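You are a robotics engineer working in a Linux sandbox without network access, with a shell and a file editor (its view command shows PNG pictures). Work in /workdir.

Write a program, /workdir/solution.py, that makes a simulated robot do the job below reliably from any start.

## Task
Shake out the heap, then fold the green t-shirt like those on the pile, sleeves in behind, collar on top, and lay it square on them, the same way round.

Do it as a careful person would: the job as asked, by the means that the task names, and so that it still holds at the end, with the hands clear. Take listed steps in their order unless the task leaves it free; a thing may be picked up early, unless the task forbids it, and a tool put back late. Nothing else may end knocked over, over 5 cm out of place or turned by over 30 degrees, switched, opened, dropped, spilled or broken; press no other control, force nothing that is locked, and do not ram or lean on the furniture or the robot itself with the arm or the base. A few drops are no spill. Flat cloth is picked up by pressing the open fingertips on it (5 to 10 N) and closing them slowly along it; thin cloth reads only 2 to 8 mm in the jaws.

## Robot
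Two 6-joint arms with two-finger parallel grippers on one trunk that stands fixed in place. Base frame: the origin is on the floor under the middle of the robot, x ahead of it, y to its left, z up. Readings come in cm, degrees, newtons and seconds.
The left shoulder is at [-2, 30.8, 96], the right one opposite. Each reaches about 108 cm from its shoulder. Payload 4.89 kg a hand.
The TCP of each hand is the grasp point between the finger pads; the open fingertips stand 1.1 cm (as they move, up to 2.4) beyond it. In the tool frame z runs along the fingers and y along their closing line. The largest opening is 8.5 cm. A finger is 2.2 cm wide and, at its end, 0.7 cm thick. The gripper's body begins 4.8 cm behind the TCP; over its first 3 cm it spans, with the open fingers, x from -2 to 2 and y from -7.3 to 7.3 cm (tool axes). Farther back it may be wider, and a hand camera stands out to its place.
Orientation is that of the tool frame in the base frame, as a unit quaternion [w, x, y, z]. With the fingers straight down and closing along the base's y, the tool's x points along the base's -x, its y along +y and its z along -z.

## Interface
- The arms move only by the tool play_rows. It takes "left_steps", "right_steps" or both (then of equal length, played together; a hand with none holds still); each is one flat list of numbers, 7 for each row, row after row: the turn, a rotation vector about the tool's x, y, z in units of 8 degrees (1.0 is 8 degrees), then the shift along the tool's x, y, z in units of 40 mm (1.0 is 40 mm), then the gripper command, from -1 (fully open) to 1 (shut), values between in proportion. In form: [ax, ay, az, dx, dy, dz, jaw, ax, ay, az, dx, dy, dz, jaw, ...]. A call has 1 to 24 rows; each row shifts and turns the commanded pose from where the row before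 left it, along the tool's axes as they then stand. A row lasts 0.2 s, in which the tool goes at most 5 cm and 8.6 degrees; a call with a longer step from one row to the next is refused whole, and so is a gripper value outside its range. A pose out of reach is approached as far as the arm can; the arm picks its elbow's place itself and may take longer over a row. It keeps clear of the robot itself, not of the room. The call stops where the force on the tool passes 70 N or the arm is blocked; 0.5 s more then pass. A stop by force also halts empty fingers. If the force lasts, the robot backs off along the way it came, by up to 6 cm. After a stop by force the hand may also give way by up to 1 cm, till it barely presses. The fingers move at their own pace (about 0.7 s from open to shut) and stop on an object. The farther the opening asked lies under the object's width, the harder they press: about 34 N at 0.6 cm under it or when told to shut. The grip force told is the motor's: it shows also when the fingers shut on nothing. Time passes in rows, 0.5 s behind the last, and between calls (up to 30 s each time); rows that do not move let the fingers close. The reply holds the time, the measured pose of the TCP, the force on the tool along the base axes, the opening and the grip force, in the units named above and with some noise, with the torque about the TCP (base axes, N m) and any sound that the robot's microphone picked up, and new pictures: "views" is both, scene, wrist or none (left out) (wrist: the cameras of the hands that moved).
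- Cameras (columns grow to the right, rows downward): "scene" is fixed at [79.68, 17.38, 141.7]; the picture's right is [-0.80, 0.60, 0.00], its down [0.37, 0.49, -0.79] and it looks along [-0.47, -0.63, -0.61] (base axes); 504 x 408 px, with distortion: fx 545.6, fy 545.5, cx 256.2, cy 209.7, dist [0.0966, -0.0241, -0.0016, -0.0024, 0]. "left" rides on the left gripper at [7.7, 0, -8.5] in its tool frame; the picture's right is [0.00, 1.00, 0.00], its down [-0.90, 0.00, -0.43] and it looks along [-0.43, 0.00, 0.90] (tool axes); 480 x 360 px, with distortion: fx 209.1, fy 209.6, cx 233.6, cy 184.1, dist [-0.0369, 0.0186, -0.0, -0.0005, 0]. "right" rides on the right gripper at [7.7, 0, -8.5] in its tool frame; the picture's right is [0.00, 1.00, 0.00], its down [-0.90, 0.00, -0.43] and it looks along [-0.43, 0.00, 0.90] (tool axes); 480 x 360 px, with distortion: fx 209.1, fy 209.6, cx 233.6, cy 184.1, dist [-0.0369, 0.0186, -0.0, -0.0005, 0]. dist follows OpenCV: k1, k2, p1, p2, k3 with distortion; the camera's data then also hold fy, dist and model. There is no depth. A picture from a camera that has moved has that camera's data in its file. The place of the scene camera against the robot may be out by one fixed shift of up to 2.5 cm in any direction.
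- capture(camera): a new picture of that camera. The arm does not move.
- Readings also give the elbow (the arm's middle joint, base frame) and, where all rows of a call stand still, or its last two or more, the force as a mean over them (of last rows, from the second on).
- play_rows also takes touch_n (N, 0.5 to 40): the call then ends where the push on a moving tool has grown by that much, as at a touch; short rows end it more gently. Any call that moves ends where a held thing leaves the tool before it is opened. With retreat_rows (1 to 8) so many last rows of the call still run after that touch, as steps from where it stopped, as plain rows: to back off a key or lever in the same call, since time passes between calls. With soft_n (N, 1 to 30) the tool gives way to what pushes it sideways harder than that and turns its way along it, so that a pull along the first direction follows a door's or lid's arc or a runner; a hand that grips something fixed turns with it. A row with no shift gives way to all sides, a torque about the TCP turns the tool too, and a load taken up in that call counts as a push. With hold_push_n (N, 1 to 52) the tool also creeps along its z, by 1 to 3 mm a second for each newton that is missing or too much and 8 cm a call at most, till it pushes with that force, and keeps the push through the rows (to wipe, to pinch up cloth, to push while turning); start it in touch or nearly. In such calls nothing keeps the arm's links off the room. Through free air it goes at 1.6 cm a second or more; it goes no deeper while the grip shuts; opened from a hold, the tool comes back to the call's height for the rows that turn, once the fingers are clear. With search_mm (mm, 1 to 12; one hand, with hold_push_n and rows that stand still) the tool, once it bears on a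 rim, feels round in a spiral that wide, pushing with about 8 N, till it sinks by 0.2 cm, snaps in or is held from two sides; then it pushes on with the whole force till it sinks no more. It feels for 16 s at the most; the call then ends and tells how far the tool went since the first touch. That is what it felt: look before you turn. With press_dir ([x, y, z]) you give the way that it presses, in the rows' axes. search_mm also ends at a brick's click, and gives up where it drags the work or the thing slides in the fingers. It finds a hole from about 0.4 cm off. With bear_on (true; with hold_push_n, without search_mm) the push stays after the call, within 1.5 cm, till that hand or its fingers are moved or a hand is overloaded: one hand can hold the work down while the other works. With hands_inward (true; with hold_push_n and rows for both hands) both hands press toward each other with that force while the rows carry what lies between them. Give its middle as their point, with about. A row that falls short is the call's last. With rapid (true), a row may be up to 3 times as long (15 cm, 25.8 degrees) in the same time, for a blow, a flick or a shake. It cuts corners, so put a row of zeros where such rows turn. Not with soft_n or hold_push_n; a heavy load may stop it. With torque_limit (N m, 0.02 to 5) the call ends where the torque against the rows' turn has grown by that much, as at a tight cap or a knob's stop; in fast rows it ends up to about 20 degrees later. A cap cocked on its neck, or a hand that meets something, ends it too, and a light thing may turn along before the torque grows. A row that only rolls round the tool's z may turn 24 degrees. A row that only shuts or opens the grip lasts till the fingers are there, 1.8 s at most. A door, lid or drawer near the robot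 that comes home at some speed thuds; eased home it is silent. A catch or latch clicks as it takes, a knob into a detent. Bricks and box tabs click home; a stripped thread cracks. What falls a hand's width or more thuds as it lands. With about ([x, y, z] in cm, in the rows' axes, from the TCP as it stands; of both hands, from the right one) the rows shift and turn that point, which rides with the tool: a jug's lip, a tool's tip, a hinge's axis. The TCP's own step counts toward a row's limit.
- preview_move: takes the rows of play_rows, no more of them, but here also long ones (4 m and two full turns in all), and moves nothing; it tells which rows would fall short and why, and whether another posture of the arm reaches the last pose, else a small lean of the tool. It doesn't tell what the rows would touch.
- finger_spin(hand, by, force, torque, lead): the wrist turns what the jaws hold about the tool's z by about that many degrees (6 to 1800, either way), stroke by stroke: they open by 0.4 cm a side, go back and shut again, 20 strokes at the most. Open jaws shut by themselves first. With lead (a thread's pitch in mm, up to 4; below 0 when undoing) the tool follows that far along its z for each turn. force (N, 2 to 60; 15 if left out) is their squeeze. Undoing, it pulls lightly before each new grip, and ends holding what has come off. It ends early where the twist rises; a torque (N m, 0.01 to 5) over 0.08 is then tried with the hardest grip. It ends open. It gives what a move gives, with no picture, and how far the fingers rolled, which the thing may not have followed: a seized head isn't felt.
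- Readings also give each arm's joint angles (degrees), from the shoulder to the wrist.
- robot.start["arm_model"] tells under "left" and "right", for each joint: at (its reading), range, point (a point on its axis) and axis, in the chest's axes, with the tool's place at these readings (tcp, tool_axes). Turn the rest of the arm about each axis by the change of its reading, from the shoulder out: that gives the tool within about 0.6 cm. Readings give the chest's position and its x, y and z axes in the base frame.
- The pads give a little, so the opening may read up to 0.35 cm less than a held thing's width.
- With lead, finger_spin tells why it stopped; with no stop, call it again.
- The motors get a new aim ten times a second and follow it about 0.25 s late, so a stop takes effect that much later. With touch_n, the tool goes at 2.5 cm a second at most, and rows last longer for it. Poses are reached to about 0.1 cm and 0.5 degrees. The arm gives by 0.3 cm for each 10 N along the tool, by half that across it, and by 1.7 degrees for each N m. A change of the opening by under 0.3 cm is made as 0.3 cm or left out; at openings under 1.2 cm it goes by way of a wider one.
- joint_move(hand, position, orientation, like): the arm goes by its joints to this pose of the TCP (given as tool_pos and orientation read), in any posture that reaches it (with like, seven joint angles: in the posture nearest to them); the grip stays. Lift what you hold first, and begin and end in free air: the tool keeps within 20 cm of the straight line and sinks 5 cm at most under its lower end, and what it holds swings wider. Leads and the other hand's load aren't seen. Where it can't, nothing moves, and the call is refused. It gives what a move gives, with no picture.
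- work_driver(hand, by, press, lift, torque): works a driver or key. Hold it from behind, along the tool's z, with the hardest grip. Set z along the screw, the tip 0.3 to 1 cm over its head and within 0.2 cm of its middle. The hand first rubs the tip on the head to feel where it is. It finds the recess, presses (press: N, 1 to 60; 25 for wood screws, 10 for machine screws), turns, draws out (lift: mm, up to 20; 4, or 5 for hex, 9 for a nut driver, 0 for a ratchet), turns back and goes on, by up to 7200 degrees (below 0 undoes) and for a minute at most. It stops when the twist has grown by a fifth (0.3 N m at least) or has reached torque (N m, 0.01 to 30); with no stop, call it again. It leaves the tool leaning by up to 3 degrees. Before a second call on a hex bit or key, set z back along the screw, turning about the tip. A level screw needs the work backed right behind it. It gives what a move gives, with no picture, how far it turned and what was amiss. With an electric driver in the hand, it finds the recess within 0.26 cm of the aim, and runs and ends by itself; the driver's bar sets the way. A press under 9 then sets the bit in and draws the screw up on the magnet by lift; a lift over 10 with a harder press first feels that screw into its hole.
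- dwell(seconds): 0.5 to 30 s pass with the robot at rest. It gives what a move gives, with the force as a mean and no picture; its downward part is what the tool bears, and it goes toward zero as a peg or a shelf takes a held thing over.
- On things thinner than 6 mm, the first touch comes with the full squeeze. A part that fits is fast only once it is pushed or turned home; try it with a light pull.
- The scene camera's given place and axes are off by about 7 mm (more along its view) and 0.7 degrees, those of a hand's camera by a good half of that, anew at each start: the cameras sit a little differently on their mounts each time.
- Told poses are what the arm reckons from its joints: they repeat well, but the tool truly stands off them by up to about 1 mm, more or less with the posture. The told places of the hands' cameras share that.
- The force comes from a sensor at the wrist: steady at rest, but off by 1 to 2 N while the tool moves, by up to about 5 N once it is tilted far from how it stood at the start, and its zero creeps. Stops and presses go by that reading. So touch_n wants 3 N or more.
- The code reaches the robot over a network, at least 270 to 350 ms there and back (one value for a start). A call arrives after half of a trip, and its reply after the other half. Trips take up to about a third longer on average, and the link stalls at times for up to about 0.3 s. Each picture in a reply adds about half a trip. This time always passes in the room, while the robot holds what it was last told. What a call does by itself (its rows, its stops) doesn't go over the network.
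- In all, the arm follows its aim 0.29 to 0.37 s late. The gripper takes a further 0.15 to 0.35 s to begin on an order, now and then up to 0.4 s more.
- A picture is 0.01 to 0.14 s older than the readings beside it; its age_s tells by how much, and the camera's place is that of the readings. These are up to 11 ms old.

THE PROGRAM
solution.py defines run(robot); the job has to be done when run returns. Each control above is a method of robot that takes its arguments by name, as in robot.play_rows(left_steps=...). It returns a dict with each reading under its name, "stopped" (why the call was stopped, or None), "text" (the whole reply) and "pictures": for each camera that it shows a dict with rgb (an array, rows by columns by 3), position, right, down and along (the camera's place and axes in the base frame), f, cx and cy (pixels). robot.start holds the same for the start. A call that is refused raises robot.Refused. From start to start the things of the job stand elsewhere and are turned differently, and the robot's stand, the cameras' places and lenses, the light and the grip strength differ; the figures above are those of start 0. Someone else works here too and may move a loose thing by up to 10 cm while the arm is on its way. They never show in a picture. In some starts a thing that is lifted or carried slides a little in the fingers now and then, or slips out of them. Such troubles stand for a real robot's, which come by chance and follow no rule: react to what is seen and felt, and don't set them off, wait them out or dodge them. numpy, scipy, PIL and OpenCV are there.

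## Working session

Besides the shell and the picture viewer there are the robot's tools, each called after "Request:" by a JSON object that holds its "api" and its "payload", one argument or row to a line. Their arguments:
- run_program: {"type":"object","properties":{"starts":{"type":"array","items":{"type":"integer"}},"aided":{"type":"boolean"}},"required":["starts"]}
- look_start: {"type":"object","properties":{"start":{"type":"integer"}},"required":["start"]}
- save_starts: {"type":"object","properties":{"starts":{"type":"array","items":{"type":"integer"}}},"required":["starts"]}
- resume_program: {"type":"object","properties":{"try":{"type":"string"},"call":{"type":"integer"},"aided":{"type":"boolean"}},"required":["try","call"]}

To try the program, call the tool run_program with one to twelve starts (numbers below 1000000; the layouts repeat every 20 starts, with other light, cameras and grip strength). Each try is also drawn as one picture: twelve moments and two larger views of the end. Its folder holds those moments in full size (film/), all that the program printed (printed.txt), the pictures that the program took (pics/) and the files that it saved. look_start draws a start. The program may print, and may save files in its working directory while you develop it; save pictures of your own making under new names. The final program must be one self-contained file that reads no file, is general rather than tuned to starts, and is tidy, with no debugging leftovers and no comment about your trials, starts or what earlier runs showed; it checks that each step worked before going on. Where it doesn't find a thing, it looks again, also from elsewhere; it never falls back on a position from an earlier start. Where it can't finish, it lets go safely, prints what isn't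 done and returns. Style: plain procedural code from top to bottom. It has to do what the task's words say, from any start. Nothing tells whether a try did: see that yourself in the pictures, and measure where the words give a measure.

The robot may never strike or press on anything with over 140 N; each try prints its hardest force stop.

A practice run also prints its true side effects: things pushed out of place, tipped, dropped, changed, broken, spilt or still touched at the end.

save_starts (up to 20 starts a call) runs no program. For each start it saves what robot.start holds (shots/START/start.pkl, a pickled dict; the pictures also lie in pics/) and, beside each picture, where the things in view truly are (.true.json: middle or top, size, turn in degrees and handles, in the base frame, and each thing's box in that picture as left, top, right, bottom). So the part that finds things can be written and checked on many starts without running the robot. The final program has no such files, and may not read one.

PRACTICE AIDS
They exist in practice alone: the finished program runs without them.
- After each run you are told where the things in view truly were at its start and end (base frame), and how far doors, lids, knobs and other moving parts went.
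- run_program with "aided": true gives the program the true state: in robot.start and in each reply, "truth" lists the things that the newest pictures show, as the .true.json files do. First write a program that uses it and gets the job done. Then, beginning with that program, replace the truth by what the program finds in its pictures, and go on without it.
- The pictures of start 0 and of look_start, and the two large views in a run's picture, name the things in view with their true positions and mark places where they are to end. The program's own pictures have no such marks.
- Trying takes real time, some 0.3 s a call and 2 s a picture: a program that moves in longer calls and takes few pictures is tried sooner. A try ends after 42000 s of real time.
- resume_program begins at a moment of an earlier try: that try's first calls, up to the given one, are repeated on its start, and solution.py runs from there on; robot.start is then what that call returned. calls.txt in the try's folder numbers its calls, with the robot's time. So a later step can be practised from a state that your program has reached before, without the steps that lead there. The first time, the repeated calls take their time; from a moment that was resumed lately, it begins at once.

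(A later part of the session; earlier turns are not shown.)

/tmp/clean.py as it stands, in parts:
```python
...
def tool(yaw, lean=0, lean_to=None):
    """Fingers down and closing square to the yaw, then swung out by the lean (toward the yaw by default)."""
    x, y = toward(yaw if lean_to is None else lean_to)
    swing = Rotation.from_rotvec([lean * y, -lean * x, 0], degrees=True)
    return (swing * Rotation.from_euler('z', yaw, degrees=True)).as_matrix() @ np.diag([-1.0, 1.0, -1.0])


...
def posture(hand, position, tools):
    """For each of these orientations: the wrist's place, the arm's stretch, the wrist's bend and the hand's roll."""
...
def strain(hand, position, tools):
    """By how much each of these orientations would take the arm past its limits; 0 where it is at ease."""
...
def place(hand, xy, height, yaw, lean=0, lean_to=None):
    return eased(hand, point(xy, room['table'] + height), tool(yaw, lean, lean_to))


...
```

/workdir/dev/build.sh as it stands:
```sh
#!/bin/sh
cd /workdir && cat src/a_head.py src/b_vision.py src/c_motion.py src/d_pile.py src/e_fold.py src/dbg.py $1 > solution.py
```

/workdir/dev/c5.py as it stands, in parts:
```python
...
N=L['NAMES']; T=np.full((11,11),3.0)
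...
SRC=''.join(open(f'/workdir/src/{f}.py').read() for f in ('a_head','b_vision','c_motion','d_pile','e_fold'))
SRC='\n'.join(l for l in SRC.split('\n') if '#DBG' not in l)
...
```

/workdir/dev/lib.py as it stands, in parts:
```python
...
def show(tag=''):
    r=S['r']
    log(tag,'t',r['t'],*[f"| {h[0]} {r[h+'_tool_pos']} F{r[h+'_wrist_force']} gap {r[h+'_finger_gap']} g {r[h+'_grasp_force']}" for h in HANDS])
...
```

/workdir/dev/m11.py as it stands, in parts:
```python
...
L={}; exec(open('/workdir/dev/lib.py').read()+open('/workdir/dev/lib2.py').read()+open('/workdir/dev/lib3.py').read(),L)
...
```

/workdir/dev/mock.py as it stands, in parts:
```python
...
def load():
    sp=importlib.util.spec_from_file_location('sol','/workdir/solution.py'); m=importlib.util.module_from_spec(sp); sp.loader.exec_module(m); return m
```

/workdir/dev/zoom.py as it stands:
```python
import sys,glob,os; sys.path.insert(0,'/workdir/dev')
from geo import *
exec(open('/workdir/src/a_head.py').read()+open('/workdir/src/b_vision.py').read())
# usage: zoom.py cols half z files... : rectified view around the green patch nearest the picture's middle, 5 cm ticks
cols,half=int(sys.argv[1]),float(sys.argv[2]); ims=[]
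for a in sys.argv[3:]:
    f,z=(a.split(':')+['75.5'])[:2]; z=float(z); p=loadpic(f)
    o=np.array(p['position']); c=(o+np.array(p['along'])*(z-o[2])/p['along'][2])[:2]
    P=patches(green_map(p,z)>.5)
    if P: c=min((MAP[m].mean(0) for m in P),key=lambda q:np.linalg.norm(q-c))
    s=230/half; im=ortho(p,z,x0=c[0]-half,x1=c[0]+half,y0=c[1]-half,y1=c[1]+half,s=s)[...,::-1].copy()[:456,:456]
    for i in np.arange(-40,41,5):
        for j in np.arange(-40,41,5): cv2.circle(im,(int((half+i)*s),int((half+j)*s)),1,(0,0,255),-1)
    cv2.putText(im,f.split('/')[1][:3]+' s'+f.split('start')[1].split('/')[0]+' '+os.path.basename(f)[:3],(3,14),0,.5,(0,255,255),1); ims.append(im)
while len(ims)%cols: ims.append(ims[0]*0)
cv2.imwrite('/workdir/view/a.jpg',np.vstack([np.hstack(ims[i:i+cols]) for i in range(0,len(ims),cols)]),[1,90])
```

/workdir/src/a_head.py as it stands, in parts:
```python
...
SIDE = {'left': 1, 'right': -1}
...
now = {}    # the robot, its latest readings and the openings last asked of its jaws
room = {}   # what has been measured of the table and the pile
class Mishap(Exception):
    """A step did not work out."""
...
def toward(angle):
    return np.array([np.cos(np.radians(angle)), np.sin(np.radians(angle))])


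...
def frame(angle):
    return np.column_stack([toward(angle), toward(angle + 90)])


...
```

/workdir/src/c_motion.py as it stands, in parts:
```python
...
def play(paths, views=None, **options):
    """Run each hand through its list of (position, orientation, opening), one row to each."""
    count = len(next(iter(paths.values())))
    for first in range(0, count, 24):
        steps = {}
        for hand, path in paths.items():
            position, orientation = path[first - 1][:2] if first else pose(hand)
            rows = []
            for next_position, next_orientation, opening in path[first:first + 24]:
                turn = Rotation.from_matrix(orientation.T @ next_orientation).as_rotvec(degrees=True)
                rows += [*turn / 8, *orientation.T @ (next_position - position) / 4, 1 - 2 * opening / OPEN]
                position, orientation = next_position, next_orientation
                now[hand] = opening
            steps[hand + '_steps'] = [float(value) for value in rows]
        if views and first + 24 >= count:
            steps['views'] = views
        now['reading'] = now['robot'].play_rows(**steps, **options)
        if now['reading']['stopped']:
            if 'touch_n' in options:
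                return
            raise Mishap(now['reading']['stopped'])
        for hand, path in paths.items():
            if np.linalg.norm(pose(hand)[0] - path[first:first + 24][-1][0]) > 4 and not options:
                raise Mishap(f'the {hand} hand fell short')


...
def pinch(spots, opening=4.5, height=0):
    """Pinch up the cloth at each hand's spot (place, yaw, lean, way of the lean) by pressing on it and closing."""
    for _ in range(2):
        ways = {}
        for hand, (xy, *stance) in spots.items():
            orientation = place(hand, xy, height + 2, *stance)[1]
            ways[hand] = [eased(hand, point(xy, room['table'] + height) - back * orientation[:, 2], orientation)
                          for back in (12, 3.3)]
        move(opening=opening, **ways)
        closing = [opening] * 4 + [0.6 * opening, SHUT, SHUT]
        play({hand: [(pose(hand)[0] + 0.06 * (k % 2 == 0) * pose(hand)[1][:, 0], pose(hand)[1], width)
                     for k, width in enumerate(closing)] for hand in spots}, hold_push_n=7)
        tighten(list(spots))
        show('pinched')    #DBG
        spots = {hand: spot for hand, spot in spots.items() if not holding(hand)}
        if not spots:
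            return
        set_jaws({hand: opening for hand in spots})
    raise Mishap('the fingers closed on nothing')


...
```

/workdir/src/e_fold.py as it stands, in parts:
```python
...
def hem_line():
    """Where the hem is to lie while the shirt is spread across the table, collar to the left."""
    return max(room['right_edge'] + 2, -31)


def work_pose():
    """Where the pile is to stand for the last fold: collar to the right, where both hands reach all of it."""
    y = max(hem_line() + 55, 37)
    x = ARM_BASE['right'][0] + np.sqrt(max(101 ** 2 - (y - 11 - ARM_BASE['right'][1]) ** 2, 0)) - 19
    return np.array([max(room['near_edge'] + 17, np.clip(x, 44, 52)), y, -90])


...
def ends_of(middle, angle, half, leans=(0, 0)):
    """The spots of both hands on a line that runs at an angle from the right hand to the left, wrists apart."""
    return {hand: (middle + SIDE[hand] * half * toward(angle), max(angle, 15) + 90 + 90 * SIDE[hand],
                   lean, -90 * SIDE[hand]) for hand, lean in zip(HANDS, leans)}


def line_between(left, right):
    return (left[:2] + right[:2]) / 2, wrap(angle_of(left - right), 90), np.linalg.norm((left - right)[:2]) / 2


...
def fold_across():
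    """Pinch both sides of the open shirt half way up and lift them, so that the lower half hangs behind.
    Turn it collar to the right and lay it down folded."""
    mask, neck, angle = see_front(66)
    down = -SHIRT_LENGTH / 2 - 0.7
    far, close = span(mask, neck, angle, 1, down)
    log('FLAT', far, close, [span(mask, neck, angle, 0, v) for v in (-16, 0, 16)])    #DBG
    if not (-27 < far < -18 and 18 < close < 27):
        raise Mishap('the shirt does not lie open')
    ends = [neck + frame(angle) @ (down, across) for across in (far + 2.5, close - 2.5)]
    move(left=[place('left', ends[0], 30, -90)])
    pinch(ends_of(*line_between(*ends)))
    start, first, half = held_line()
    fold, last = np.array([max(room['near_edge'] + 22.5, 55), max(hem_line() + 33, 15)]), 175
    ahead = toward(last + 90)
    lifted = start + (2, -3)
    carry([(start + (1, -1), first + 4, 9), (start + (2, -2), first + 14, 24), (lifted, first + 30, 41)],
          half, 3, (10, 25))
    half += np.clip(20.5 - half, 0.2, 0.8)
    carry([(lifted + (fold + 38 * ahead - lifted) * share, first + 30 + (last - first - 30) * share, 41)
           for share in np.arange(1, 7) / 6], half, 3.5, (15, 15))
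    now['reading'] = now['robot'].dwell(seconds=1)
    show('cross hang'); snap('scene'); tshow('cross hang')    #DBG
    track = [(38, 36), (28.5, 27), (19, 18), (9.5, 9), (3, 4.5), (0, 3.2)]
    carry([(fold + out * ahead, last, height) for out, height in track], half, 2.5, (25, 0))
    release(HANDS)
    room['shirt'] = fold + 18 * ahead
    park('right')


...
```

```bash
cd /workdir && python3 - <<'E'
import json,glob
seen=set()
for f in sorted(glob.glob('shots/*/pics/*.true.json')):
    T=json.load(open(f)); T=T if isinstance(T,list) else T.get('things',T)
    for t in T:
        k=(t['name'],str(t.get('size')))
        if k not in seen and len(seen)<8: seen.add(k); print(f,t)
E
grep -h "T stacked" runs/02[035]*/log.txt | cut -c1-330 | head -40; ls runs/027_start1125/pics | head -20
```

```text
shots/0/pics/000_left.true.json {'name': 'green t-shirt', 'centre': [56.3, -37.7, 78.1], 'corners': [[44.7, -31.7, 74.5], [47.4, -44.1, 79.4], [67.4, -46.2, 75.5], [64.2, -25.7, 74.2]], 'top_z': 86.2, 'own_corners': [[69.4, -39.4, 74.3], [54.5, -39.9, 74.2], [67.2, -28.4, 74.2], [64.0, -45.4, 74.1]], 'lies_open': 0.13, 'neck': [43.7, -33.6, 74.7], 'box': [11, 105, 145, 213]}
shots/1/pics/000_left.true.json {'name': 'folded green t-shirt', 'centre': [63.9, 58.4, 77.8], 'size': [28.6, 37.2, 2.0], 'yaw': -75.0, 'tilt': 0, 'foot_top_z': [76.9, 78.8], 'box': [349, 64, 484, 260]}
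shots/10/pics/000_left.true.json {'name': 'shirt board', 'centre': [55.0, 65.0, 74.4], 'size': [31.0, 38.0, 0.9], 'yaw': -108.0, 'tilt': 0, 'foot_top_z': [74.0, 74.9], 'box': [269, -2, 409, 233]}
   T stacked own [[54.3, 23.9, 79.8], [43.1, 28.0, 79.7], [54.7, 35.5, 79.9], [48.8, 32.7, 78.9]] neck [51.5, 22.5, 79.4] open 0.27 top 83.4 corners [[40.2, 55.3, 80.4], [39.9, 23.5, 80.9], [68.1, 24.2, 79.5], [64.6, 55.4, 81.0]]
   T stacked own [[57.3, 22.8, 79.0], [49.2, 26.3, 79.0], [57.4, 36.9, 80.7], [49.5, 35.5, 78.9]] neck [52.5, 23.6, 79.4] open 0.27 top 82.8 corners [[39.6, 55.8, 81.4], [40.0, 24.0, 79.0], [66.5, 23.0, 78.9], [65.0, 55.8, 80.8]]
   T stacked own [[56.6, 33.4, 79.0], [50.9, 33.0, 80.0], [61.2, 41.7, 79.9], [51.8, 39.6, 78.9]] neck [55.4, 28.1, 79.0] open 0.28 top 83.1 corners [[43.1, 62.0, 80.2], [43.2, 29.3, 80.7], [70.7, 30.6, 80.6], [67.5, 61.6, 80.2]]
   T stacked own [[49.9, 40.8, 79.0], [38.7, 45.3, 80.5], [47.4, 51.5, 80.6], [43.2, 50.2, 78.9]] neck [45.7, 38.3, 79.0] open 0.27 top 84.6 corners [[33.3, 72.3, 81.1], [32.2, 39.4, 80.7], [61.3, 40.8, 79.5], [57.9, 67.7, 81.0]]
   T stacked own [[53.0, 25.8, 79.0], [44.1, 25.8, 79.2], [57.5, 36.5, 79.8], [48.6, 34.2, 78.9]] neck [52.3, 23.5, 79.0] open 0.27 top 84.1 corners [[39.9, 56.2, 80.8], [39.7, 23.9, 79.4], [67.9, 25.7, 79.8], [66.1, 53.3, 81.3]]
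   T stacked own [[56.1, 25.5, 79.0], [48.6, 26.0, 79.1], [58.7, 36.1, 80.0], [50.3, 35.6, 79.2]] neck [52.4, 22.5, 79.0] open 0.28 top 82.7 corners [[38.6, 55.8, 81.2], [39.2, 23.0, 80.0], [67.7, 25.0, 79.6], [62.0, 57.6, 81.7]]
   T stacked own [[54.3, 30.2, 79.0], [47.5, 30.8, 79.0], [60.2, 41.2, 80.3], [50.2, 41.4, 78.9]] neck [52.5, 28.3, 79.0] open 0.26 top 84.3 corners [[40.2, 61.2, 80.0], [39.5, 29.1, 80.4], [67.1, 30.1, 80.0], [64.3, 58.0, 81.8]]
   T stacked own [[55.6, 35.5, 79.0], [46.1, 34.8, 79.2], [57.6, 46.6, 80.7], [50.3, 44.5, 78.9]] neck [52.7, 32.6, 79.1] open 0.27 top 83.8 corners [[39.7, 65.9, 81.3], [39.6, 33.3, 79.2], [67.5, 34.4, 79.7], [63.2, 64.8, 79.2]]
   T stacked own [[54.9, 32.4, 79.2], [48.2, 30.6, 79.3], [57.7, 41.9, 80.6], [51.0, 42.3, 78.9]] neck [52.1, 28.3, 79.0] open 0.26 top 84.5 corners [[39.8, 61.9, 80.0], [39.4, 29.5, 80.8], [65.1, 30.5, 79.3], [65.8, 56.9, 82.7]]
   T stacked own [[54.9, 24.7, 79.0], [47.2, 24.2, 79.0], [57.4, 36.3, 79.8], [49.7, 34.8, 78.9]] neck [52.2, 22.8, 79.1] open 0.29 top 83.1 corners [[39.8, 56.1, 80.8], [39.1, 23.4, 80.6], [67.9, 25.0, 79.8], [64.1, 56.2, 81.4]]
   T stacked own [[45.4, 46.9, 79.0], [39.2, 47.7, 80.9], [51.1, 53.5, 79.5], [42.6, 54.1, 78.9]] neck [44.4, 42.1, 79.0] open 0.27 top 84.3 corners [[32.2, 74.5, 80.2], [31.7, 42.5, 81.2], [60.1, 45.3, 78.5], [55.2, 73.3, 79.7]]
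   T stacked own [[51.7, 29.4, 79.0], [44.2, 33.3, 80.0], [57.2, 41.3, 80.0], [48.2, 39.5, 78.9]] neck [52.6, 28.6, 79.7] open 0.26 top 84.0 corners [[40.3, 61.4, 80.9], [40.1, 28.6, 80.3], [65.0, 28.5, 78.8], [63.3, 59.9, 80.1]]
   T stacked own [[52.9, 24.2, 79.0], [48.0, 24.9, 79.0], [58.8, 36.4, 79.7], [47.2, 33.7, 78.9]] neck [52.4, 22.3, 79.0] open 0.27 top 82.6 corners [[40.1, 56.0, 80.2], [39.6, 23.4, 80.6], [67.1, 23.4, 80.0], [65.1, 54.9, 80.4]]
   T stacked own [[53.6, 26.0, 78.9], [47.9, 26.1, 79.0], [57.2, 35.4, 79.8], [48.7, 34.4, 78.9]] neck [52.6, 22.8, 79.0] open 0.28 top 82.6 corners [[39.4, 55.9, 81.5], [39.7, 23.2, 80.3], [66.9, 24.2, 81.0], [64.1, 56.7, 82.0]]
   T stacked own [[51.3, 42.5, 79.0], [38.7, 47.9, 80.5], [47.2, 53.4, 79.3], [40.5, 51.3, 78.9]] neck [45.8, 40.6, 79.0] open 0.29 top 83.7 corners [[31.5, 75.2, 81.2], [33.2, 41.2, 81.1], [61.1, 42.9, 79.7], [58.4, 71.7, 81.1]]
   T stacked own [[58.6, 25.3, 79.0], [51.8, 26.7, 79.0], [60.4, 37.1, 79.8], [51.6, 34.1, 78.9]] neck [56.0, 23.2, 79.0] open 0.27 top 83.1 corners [[43.8, 56.9, 82.0], [43.4, 24.0, 80.5], [71.6, 25.3, 79.5], [68.6, 56.0, 80.4]]
   T stacked own [[49.1, 39.1, 79.0], [44.1, 36.9, 80.1], [54.9, 43.5, 80.2], [48.1, 43.5, 78.9]] neck [51.6, 32.1, 79.0] open 0.27 top 83.3 corners [[39.3, 64.7, 81.8], [39.3, 32.6, 81.5], [65.6, 32.6, 79.3], [64.8, 63.2, 80.4]]
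   T stacked own [[51.3, 26.6, 79.0], [48.0, 24.0, 79.0], [59.4, 35.8, 79.7], [47.3, 34.9, 78.9]] neck [52.5, 22.5, 79.0] open 0.27 top 83.0 corners [[39.2, 54.2, 80.9], [39.8, 23.2, 80.7], [67.2, 24.4, 80.6], [63.8, 56.1, 81.0]]
   T stacked own [[52.8, 25.0, 79.0], [47.1, 25.9, 79.2], [58.0, 35.3, 79.7], [47.7, 32.5, 78.9]] neck [52.1, 21.7, 79.0] open 0.28 top 83.4 corners [[39.8, 55.1, 80.0], [39.8, 23.2, 79.1], [67.5, 23.3, 79.2], [65.9, 53.6, 81.0]]
   T stacked own [[51.5, 26.3, 79.0], [47.4, 26.7, 80.3], [58.6, 33.7, 79.8], [48.5, 34.5, 78.9]] neck [53.0, 22.0, 79.0] open 0.27 top 83.1 corners [[40.0, 54.8, 80.7], [40.7, 22.0, 81.7], [67.6, 23.7, 79.6], [64.5, 54.8, 80.8]]
   T stacked own [[52.0, 25.2, 79.0], [47.7, 24.2, 79.1], [56.1, 35.3, 79.7], [46.3, 34.7, 78.9]] neck [54.1, 22.7, 79.1] open 0.26 top 83.9 corners [[40.3, 53.9, 80.5], [41.1, 23.4, 80.5], [67.2, 24.6, 80.6], [65.4, 53.5, 81.3]]
   T stacked own [[54.4, 33.5, 79.0], [51.3, 31.7, 79.0], [60.9, 40.0, 79.7], [52.1, 38.5, 78.9]] neck [55.4, 26.3, 79.0] open 0.29 top 83.4 corners [[42.2, 59.8, 80.0], [44.0, 26.3, 81.4], [70.9, 28.5, 80.0], [67.0, 60.4, 81.2]]
   T stacked own [[57.4, 29.7, 79.0], [49.5, 31.6, 79.2], [60.3, 38.6, 80.1], [51.3, 36.9, 78.9]] neck [54.8, 25.9, 79.0] open 0.28 top 83.5 corners [[43.5, 60.2, 81.8], [42.3, 27.0, 81.3], [70.7, 27.1, 79.8], [68.0, 59.1, 80.5]]
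   T stacked own [[54.3, 29.3, 79.0], [46.9, 31.3, 79.1], [55.6, 39.1, 80.6], [46.8, 39.2, 78.9]] neck [53.3, 27.7, 79.0] open 0.27 top 84.2 corners [[39.5, 59.6, 81.0], [39.9, 28.8, 81.8], [67.8, 29.3, 79.6], [65.3, 59.5, 81.0]]
   T stacked own [[53.8, 26.7, 79.5], [46.9, 25.6, 78.9], [57.7, 36.0, 79.7], [47.4, 35.0, 78.9]] neck [53.3, 22.8, 79.0] open 0.27 top 84.0 corners [[38.6, 55.4, 81.2], [40.4, 22.9, 81.2], [67.9, 24.8, 79.4], [61.8, 54.4, 80.9]]
   T stacked own [[50.7, 41.1, 79.0], [38.3, 47.5, 80.7], [45.7, 51.3, 80.7], [42.5, 50.6, 79.0]] neck [46.4, 40.3, 79.0] open 0.29 top 83.1 corners [[32.4, 73.2, 81.3], [32.0, 40.3, 80.0], [61.3, 41.2, 79.9], [59.1, 72.2, 81.3]]
   T stacked own [[54.9, 24.2, 79.0], [46.3, 25.8, 79.0], [58.5, 37.3, 79.8], [48.0, 34.2, 78.9]] neck [52.2, 23.3, 79.6] open 0.28 top 82.5 corners [[39.2, 55.5, 81.8], [40.1, 23.4, 80.1], [66.6, 23.8, 79.0], [64.9, 56.2, 81.3]]
000_left.json
000_left.png
000_right.json
000_right.png
000_scene.json
000_scene.png
002_left.json
002_left.png
003_right.json
003_right.png
006_left.json
006_left.png
007_right.json
007_right.png
017_left.json
017_left.png
030_left.json
030_left.png
039_left.json
039_left.png
```

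```bash
cd /workdir && python3 - <<'E'
def sub(f,a,b):
    s=open(f).read(); assert s.count(a)==1,(f,a,s.count(a)); open(f,'w').write(s.replace(a,b))
F='src/e_fold.py'; D='src/d_pile.py'; M='src/c_motion.py'
sub(M,'''        if now['reading']['stopped']:
            if 'touch_n' in options:
                return
            raise Mishap(now['reading']['stopped'])
''','''        stopped = now['reading']['stopped']
        if stopped and 'touch_n' in options:
            return
        if stopped: show('  STOP ' + stopped)    #DBG
        if stopped and 'other arm' not in stopped:    # an arm that keeps clear of the other may be near enough
            raise Mishap(stopped)
''')
sub(M,"for back in (12, 3.3)]","for back in (8, 3.3)]")
sub(F,"max(hem_line() + 33, 15)]), 175","max(hem_line() + 32, 19)]), 175")
sub(F,"y = max(hem_line() + 55, 37)","y = max(hem_line() + 54, 41)")
sub(F,"np.clip(x, 44, 52)","np.clip(x, 48, 52)")
E
cp -r src old/src_031; python3 dev/c5.py 2>/dev/null; cat dev/half.py; python3 - <<'E'
import glob,json,os
top=[]
for d in sorted(glob.glob('/workdir/runs/027_*')):
    fs=[f for f in sorted(glob.glob(d+'/pics/*_left.json'))]
    ks=[f for f in fs if abs(json.load(open(f))['position'][2]-130)<.6]
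    top.append(ks[-2][9:-4]+'png:75')
os.system('cd /workdir; python3 dev/zoom.py 4 42 '+' '.join(top))
E
```

```text
   pinch    lift     turn     lay      rel     |  pinch    lift     over     down     turn     lay      rel
 0  5.7/ 0   9.9/25   3.6/22   3.7/ 9   9.9/ 5  |  9.9/ 0   9.9/14   9.9/24   9.9/23   9.9/29   9.9/26   9.9/15  [52. 43.]
13  3.6/ 0   7.8/25   2.7/22   1.3/14   9.9/14  |  9.9/ 0   9.9/14   9.9/27   9.9/29   9.9/34   9.9/31   9.9/15  [56. 43.]
 2  4.5/ 0   7.9/25   3.6/22   3.6/ 9   9.9/ 6  |  9.9/ 0   9.9/14   9.9/24   9.9/23   9.9/29   9.9/26   9.9/15  [52. 43.]
16  2.2/ 0   5.3/25   2.8/22   1.6/12   9.9/12  |  9.9/ 0   9.9/14   9.9/27   9.9/26   9.9/33   9.9/30   9.9/15  [55. 43.]
15  4.4/ 0   7.5/25   3.6/22   3.7/ 9   9.9/ 5  |  9.9/ 0   9.9/14   9.9/24   9.9/23   9.9/29   9.9/26   9.9/15  [52. 43.]
 8  4.1/ 0   7.1/25   3.9/22   5.9/12   9.9/12  |  9.9/ 0   9.9/14   9.9/31   9.9/30   9.9/40   8.5/36   8.9/15  [52. 49.]
10  4.1/ 0   7.1/25   6.5/22   6.8/10   9.9/10  |  9.9/ 0   9.9/14   9.9/31   9.9/30   9.9/37   8.8/34   9.2/15  [52. 48.]
19  5.1/ 0   8.2/25   3.9/22   3.9/ 9   9.9/ 4  |  9.9/ 0   9.9/14   9.9/24   9.9/24   9.9/29   9.9/26   9.9/15  [52. 44.]
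11  4.1/ 0   6.2/25   7.4/22   7.8/21   9.9/21  |  9.9/ 0   9.9/14   4.4/35   6.4/35   9.9/42   4.1/39   4.2/15  [48. 53.]
 3  3.3/ 0   6.0/25   9.2/22   9.4/31   9.9/31  |  9.9/ 0   9.9/14   2.4/43   4.3/46   9.9/60   2.2/55   2.8/14  [48. 58.]
import sys,glob,os,json
top=[]
for d in sys.argv[1:]:
    fs=[f for f in sorted(glob.glob(d+'/pics/*_left.json')) if 'true' not in f]; H=[json.load(open(f))['position'][2]-74 for f in fs]
    k=[k for k in range(1,len(fs)) if abs(H[k]-56)<.6 and abs(H[k-1]-66)<.6]
    top+=[fs[j][:-4]+'png' for j in k]
os.system('python3 dev/zoom.py 4 30 '+' '.join(top))
```

View /workdir/view/a.jpg

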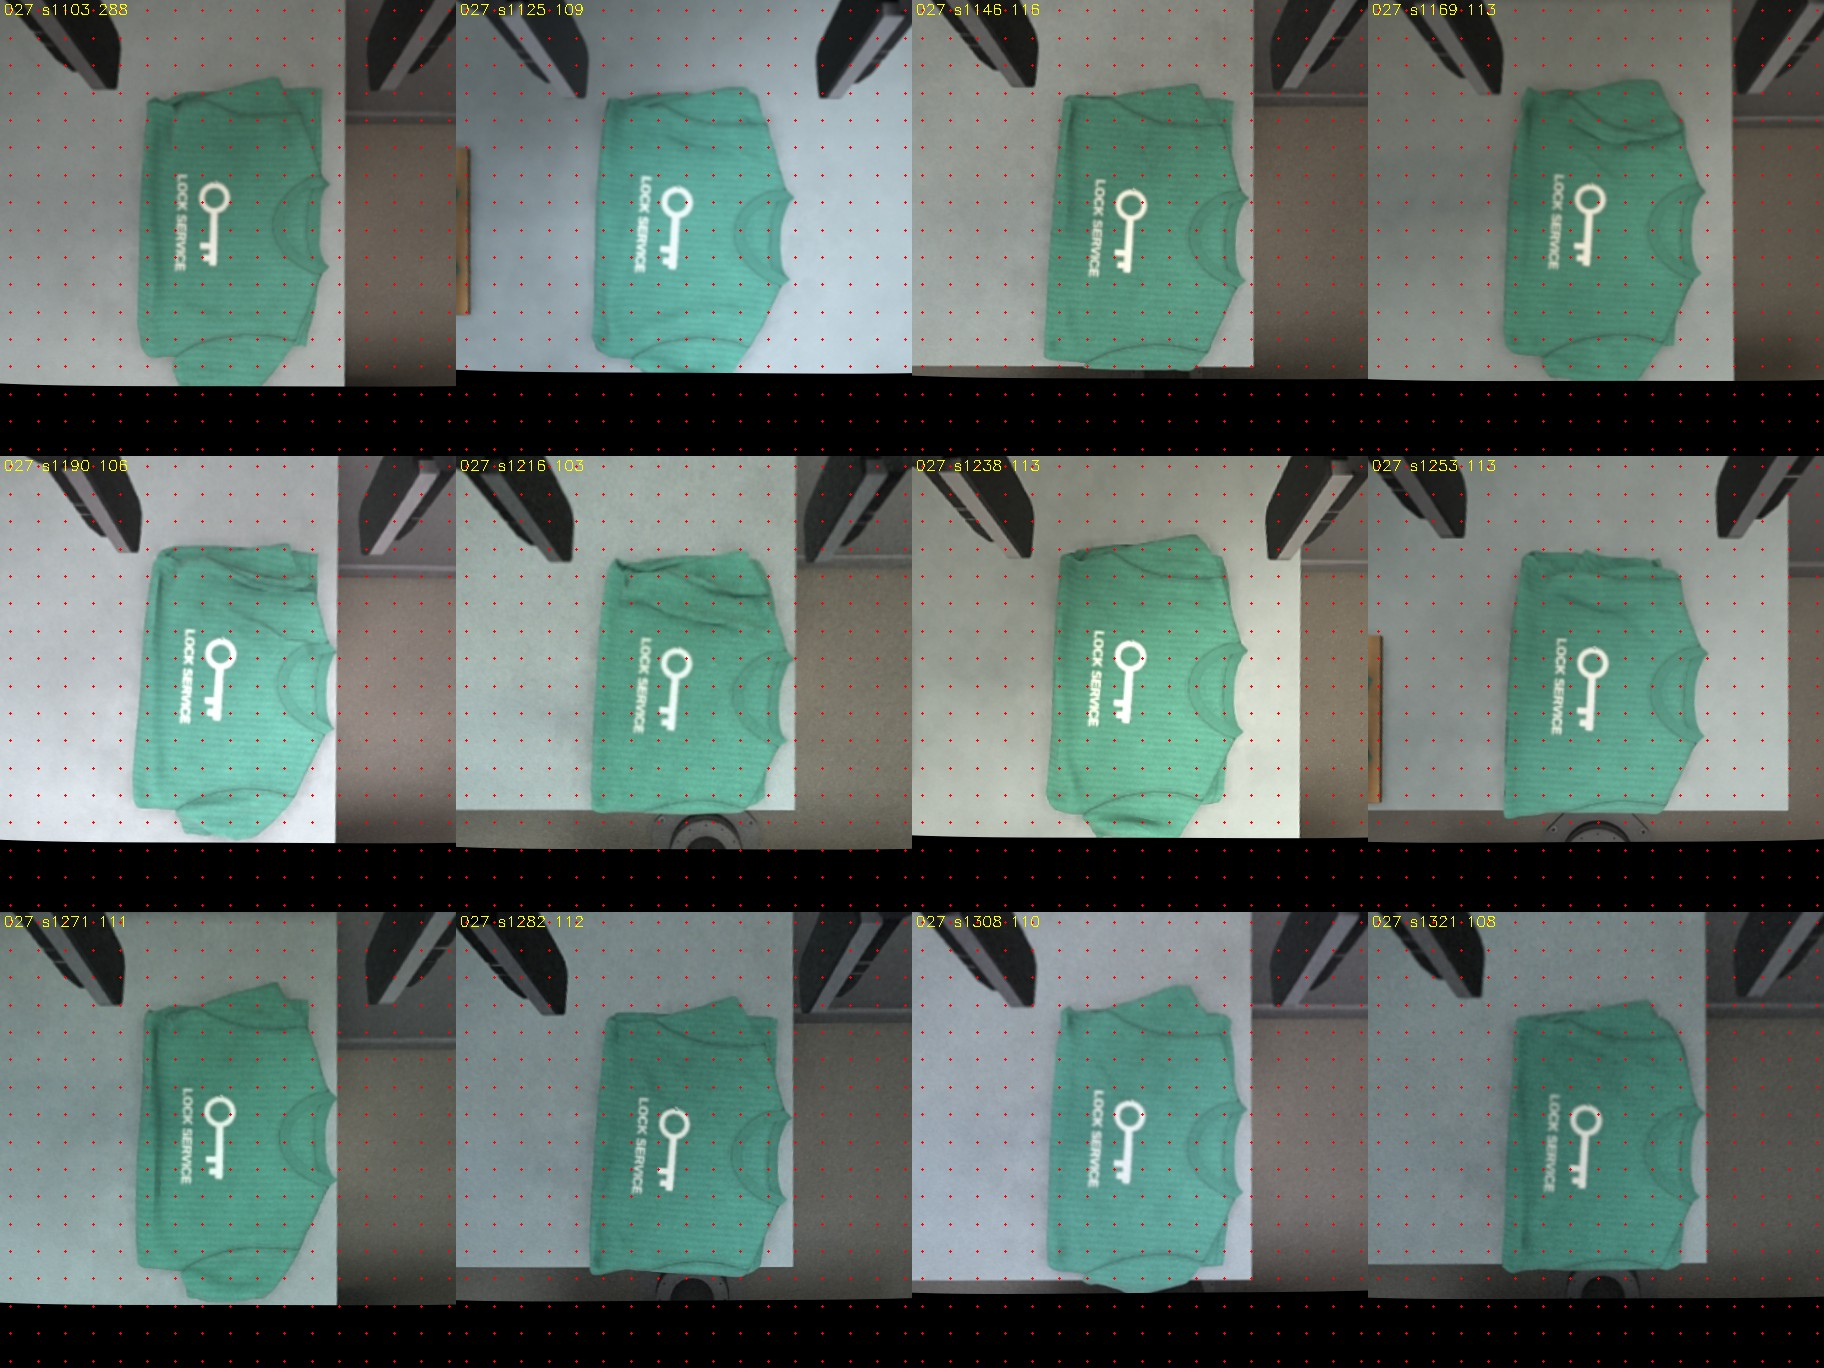

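```bash
cd /workdir && cat > dev/c6.py <<'E'
import sys,warnings; sys.path.insert(0,'/workdir/dev'); warnings.simplefilter('ignore')
from c5 import *
exec(SRC)
room.update(table=74,pile_top=78.8,right_edge=20,near_edge=35,walls=np.array([115,173]),size=np.array([34.5,27.3]))
P={'left':(np.array([48,62,116.]),tool(-60)),'right':(np.array([48,-35,116.]),tool(90))}
pose=lambda h:P[h]
def st(tag,middle,angle,height,half,leans=(0,0),tilt=0):
    half,rise=half*toward(tilt)
    for h,(xy,*s) in ends_of(np.array(middle,float),angle,half,leans).items(): P[h]=place(h,xy,height+SIDE[h]*rise,*s)
    G=L['gaps'](L['links']('left',*P['left'])[0],L['links']('right',*P['right'])[0])-T; i=G.argmin()
    print('%-12s'%tag,'margin %5.1f %-18s'%(G.min(),N[i//11]+'-'+N[i%11]),*['%s (%3.0f,%3.0f,%2.0f) lean %2.0f roll %4.0f strain %.1f |'%(h[0],*(P[h][0]-(0,0,74)),np.degrees(np.arccos(min(1,-P[h][1][2,2]))),posture(h,P[h][0],P[h][1][None])[3][0],strain(h,P[h][0],P[h][1][None])[0]) for h in P])
if __name__=='__main__':
    for y in (41,43):
        s=np.array([60.,y]); st('x pinch',s,0,8,19.5); st('x pinch',s,0,2.7,19.5)
        for d,a,h in (((1,-1),4,9),((2,-2),14,24),((2,-3),30,41)): st('lift',s+d,a,h,19.5,(10,25))
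    for fold,last,side in (((69.7,42.8),120,-1),((72,44),114,-1),((83,45),92,1)):
        print(fold,last); fold=np.array(fold); ah=toward(last+90); l=s+(2,-3)
        for k in (1,2,3,4): st('turn',l+(fold+38*ah-l)*k/4,30+(last-30)*k/4,41,20.3,(15,15))
        for o,h in ((38,36),(19,18),(0,3.2)): st('lay',fold+o*ah,last,h,20.3,(25,0))
        neck=fold+32.5*ah; a=last+92; m,f,hf=line_between(neck+frame(a)@(-32.3,12.7*side),neck+frame(a)@(-5.4,13.2*side))
        st('pinch',m,f,8,hf); st('pinch',m,f,2.7,hf); aw=toward(f-90)
        for o,da,h in ((5,0,13),(10,0,24),(14,0,36)): st('lift',m+o*aw,f+da,h,hf,(15,15))
        for o,da,h in ((5,5,13),(10,15,24),(14,25,36)): st('lift turn',m+o*aw,f+da,h,hf,(15,15))
E
python3 dev/c6.py
```

```text
x pinch      margin   3.1 upper-w2           l ( 80, 41, 8) lean  0 roll -163 strain 0.0 | r ( 40, 41, 8) lean  0 roll  -44 strain 0.1 |
x pinch      margin   5.1 upper-w2           l ( 80, 41, 3) lean  0 roll -163 strain 0.0 | r ( 40, 41, 3) lean  0 roll  -44 strain 0.0 |
lift         margin   7.2 upper-hand         l ( 80, 41, 9) lean  7 roll -165 strain 0.0 | r ( 42, 39, 9) lean 25 roll  -41 strain 0.0 |
lift         margin   1.5 elbow-hand         l ( 81, 44,24) lean  1 roll -165 strain 0.0 | r ( 43, 34,24) lean 25 roll  -38 strain 0.0 |
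lift         margin   0.9 elbow-knuckles     l ( 79, 48,41) lean  3 roll -165 strain 0.0 | r ( 45, 28,41) lean 25 roll  -19 strain 0.0 |
x pinch      margin   3.8 upper-w2           l ( 80, 43, 8) lean  0 roll -164 strain 0.0 | r ( 40, 43, 8) lean  6 roll  -44 strain 0.0 |
x pinch      margin   4.7 upper-w2           l ( 80, 43, 3) lean  0 roll -164 strain 0.0 | r ( 40, 43, 3) lean  4 roll  -45 strain 0.0 |
lift         margin   5.9 upper-hand         l ( 80, 43, 9) lean  5 roll -165 strain 0.0 | r ( 42, 41, 9) lean 25 roll  -42 strain 0.0 |
lift         margin  -0.6 elbow-hand         l ( 81, 46,24) lean  4 roll -165 strain 0.0 | r ( 43, 36,24) lean 25 roll  -39 strain 0.0 |
lift         margin   2.4 elbow-knuckles     l ( 79, 50,41) lean 10 roll -158 strain 0.0 | r ( 45, 30,41) lean 25 roll  -20 strain 0.0 |
(69.7, 42.8) 120
turn         margin  13.1 elbow-knuckles     l ( 68, 52,41) lean 15 roll -155 strain 0.0 | r ( 43, 20,41) lean 15 roll    7 strain 0.0 |
turn         margin  22.3 upper-knuckles     l ( 55, 52,41) lean 15 roll -139 strain 0.0 | r ( 44, 12,41) lean 15 roll   35 strain 0.0 |
turn         margin  28.8 upper-knuckles     l ( 40, 48,41) lean 15 roll -124 strain 0.0 | r ( 46,  8,41) lean 15 roll   62 strain 0.0 |
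turn         margin  22.8 elbow-elbow        l ( 27, 41,41) lean 15 roll -115 strain 0.0 | r ( 47,  6,41) lean 15 roll   87 strain 0.0 |
lay          margin  19.6 elbow-elbow        l ( 27, 41,36) lean 25 roll -123 strain 0.0 | r ( 47,  6,36) lean  0 roll   82 strain 0.0 |
lay          margin  29.9 upper-elbow        l ( 43, 51,18) lean 25 roll -109 strain 0.0 | r ( 63, 16,18) lean  0 roll   84 strain 0.0 |
lay          margin  26.8 shoulder-elbow     l ( 60, 60, 3) lean 25 roll -104 strain 0.0 | r ( 80, 25, 3) lean 25 roll   85 strain 0.0 |
pinch        margin   4.1 w2-w2              l ( 62, 54, 8) lean  0 roll -163 strain 0.0 | r ( 39, 41, 8) lean  0 roll  -29 strain 0.0 |
pinch        margin   4.1 w2-w2              l ( 62, 54, 3) lean  0 roll -163 strain 0.0 | r ( 39, 41, 3) lean  0 roll  -29 strain 0.0 |
lift         margin  10.7 shoulder-camera    l ( 65, 50,13) lean 15 roll -164 strain 0.0 | r ( 42, 36,13) lean 15 roll  -24 strain 0.0 |
lift         margin  11.9 elbow-hand         l ( 67, 46,24) lean 15 roll -159 strain 0.0 | r ( 44, 32,24) lean 15 roll  -21 strain 0.0 |
lift         margin  10.7 elbow-hand         l ( 69, 42,36) lean  9 roll -165 strain 0.0 | r ( 46, 29,36) lean 15 roll  -18 strain 0.0 |
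lift turn    margin  11.3 shoulder-camera    l ( 64, 51,13) lean 15 roll -161 strain 0.0 | r ( 42, 35,13) lean 15 roll  -18 strain 0.0 |
lift turn    margin  14.9 elbow-hand         l ( 65, 49,24) lean 15 roll -160 strain 0.0 | r ( 46, 29,24) lean 15 roll   -3 strain 0.0 |
lift turn    margin  18.7 hand-hand          l ( 65, 47,36) lean 15 roll -148 strain 0.0 | r ( 50, 24,36) lean 15 roll   12 strain 0.0 |
(72, 44) 114
turn         margin  11.7 elbow-knuckles     l ( 69, 53,41) lean 15 roll -157 strain 0.0 | r ( 43, 21,41) lean 15 roll    4 strain 0.0 |
turn         margin  19.5 upper-knuckles     l ( 56, 54,41) lean 15 roll -143 strain 0.0 | r ( 43, 15,41) lean 15 roll   30 strain 0.0 |
turn         margin  24.8 upper-knuckles     l ( 42, 52,41) lean 15 roll -131 strain 0.0 | r ( 45, 11,41) lean 15 roll   54 strain 0.0 |
turn         margin  23.6 elbow-elbow        l ( 29, 47,41) lean 15 roll -124 strain 0.0 | r ( 46, 10,41) lean 15 roll   77 strain 0.0 |
lay          margin  19.0 elbow-w2           l ( 29, 47,36) lean 25 roll -131 strain 0.0 | r ( 46, 10,36) lean  0 roll   73 strain 0.0 |
lay          margin  30.9 upper-elbow        l ( 46, 55,18) lean 25 roll -115 strain 0.0 | r ( 63, 18,18) lean  0 roll   77 strain 0.0 |
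lay          margin  26.4 shoulder-elbow     l ( 64, 63, 3) lean 25 roll -109 strain 0.0 | r ( 80, 25, 3) lean 28 roll   79 strain 0.0 |
pinch        margin   7.0 upper-w2           l ( 66, 56, 8) lean 11 roll -165 strain 0.0 | r ( 41, 45, 8) lean  9 roll  -34 strain 0.0 |
pinch        margin   7.6 w2-w2              l ( 66, 56, 3) lean 11 roll -165 strain 0.0 | r ( 41, 45, 3) lean  9 roll  -34 strain 0.0 |
lift         margin   9.7 upper-w2           l ( 68, 52,13) lean  8 roll -165 strain 0.0 | r ( 43, 40,13) lean 15 roll  -31 strain 0.0 |
lift         margin  10.0 elbow-hand         l ( 70, 47,24) lean 12 roll -165 strain 0.0 | r ( 46, 36,24) lean 15 roll  -28 strain 0.0 |
lift         margin   9.7 elbow-w2           l ( 72, 44,36) lean 15 roll -162 strain 0.0 | r ( 47, 32,36) lean 15 roll  -25 strain 0.0 |
lift turn    margin  11.0 upper-w2           l ( 67, 53,13) lean 12 roll -165 strain 0.0 | r ( 44, 39,13) lean 15 roll  -25 strain 0.0 |
lift turn    margin  12.4 elbow-hand         l ( 68, 50,24) lean 12 roll -165 strain 0.0 | r ( 47, 33,24) lean 15 roll  -10 strain 0.0 |
lift turn    margin  15.8 elbow-w2           l ( 68, 48,36) lean 15 roll -154 strain 0.0 | r ( 51, 28,36) lean 15 roll    4 strain 0.0 |
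(83, 45) 92
turn         margin   7.0 elbow-knuckles     l ( 72, 55,41) lean 15 roll -163 strain 0.0 | r ( 44, 26,41) lean 15 roll   -4 strain 0.0 |
turn         margin  12.2 upper-knuckles     l ( 63, 60,41) lean 15 roll -155 strain 0.0 | r ( 44, 24,41) lean 15 roll   13 strain 0.0 |
turn         margin  15.5 upper-knuckles     l ( 54, 62,41) lean 15 roll -148 strain 0.0 | r ( 45, 23,41) lean 15 roll   30 strain 0.0 |
turn         margin  17.6 upper-knuckles     l ( 44, 64,41) lean 15 roll -142 strain 0.0 | r ( 46, 23,41) lean 15 roll   46 strain 0.0 |
lay          margin  15.3 elbow-w2           l ( 44, 64,36) lean 25 roll -146 strain 0.0 | r ( 46, 23,36) lean  0 roll   43 strain 0.0 |
lay          margin  27.5 elbow-hand         l ( 63, 65,18) lean 25 roll -132 strain 0.0 | r ( 65, 24,18) lean  3 roll   52 strain 0.0 |
lay          margin  27.1 shoulder-elbow     l ( 82, 65, 3) lean 25 roll -124 strain 0.0 | r ( 84, 25, 3) lean 36 roll   58 strain 0.0 |
pinch        margin   0.4 fore-hand          l ( 84, 33, 8) lean 12 roll -165 strain 0.0 | r ( 57, 31, 8) lean  0 roll  -32 strain 0.0 |
pinch        margin   1.1 fore-hand          l ( 84, 33, 3) lean 12 roll -165 strain 0.0 | r ( 57, 31, 3) lean  0 roll  -32 strain 0.0 |
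lift         margin   8.1 w2-w2              l ( 84, 28,13) lean 15 roll -157 strain 0.0 | r ( 57, 26,13) lean 15 roll  -27 strain 0.0 |
lift         margin   8.9 w2-w2              l ( 85, 23,24) lean 12 roll -165 strain 0.0 | r ( 58, 21,24) lean 15 roll  -24 strain 0.0 |
lift         margin   8.4 elbow-camera       l ( 85, 20,36) lean 15 roll -163 strain 0.0 | r ( 58, 17,36) lean 15 roll  -21 strain 0.0 |
lift turn    margin   9.5 w2-w2              l ( 84, 30,13) lean 15 roll -158 strain 0.0 | r ( 57, 25,13) lean 15 roll  -26 strain 0.0 |
lift turn    margin  13.6 w2-w2              l ( 84, 27,24) lean 15 roll -163 strain 0.0 | r ( 58, 18,24) lean 15 roll  -16 strain 0.0 |
lift turn    margin  16.5 w2-hand            l ( 83, 25,36) lean 15 roll -152 strain 0.0 | r ( 60, 12,36) lean 15 roll   -1 strain 0.0 |
```

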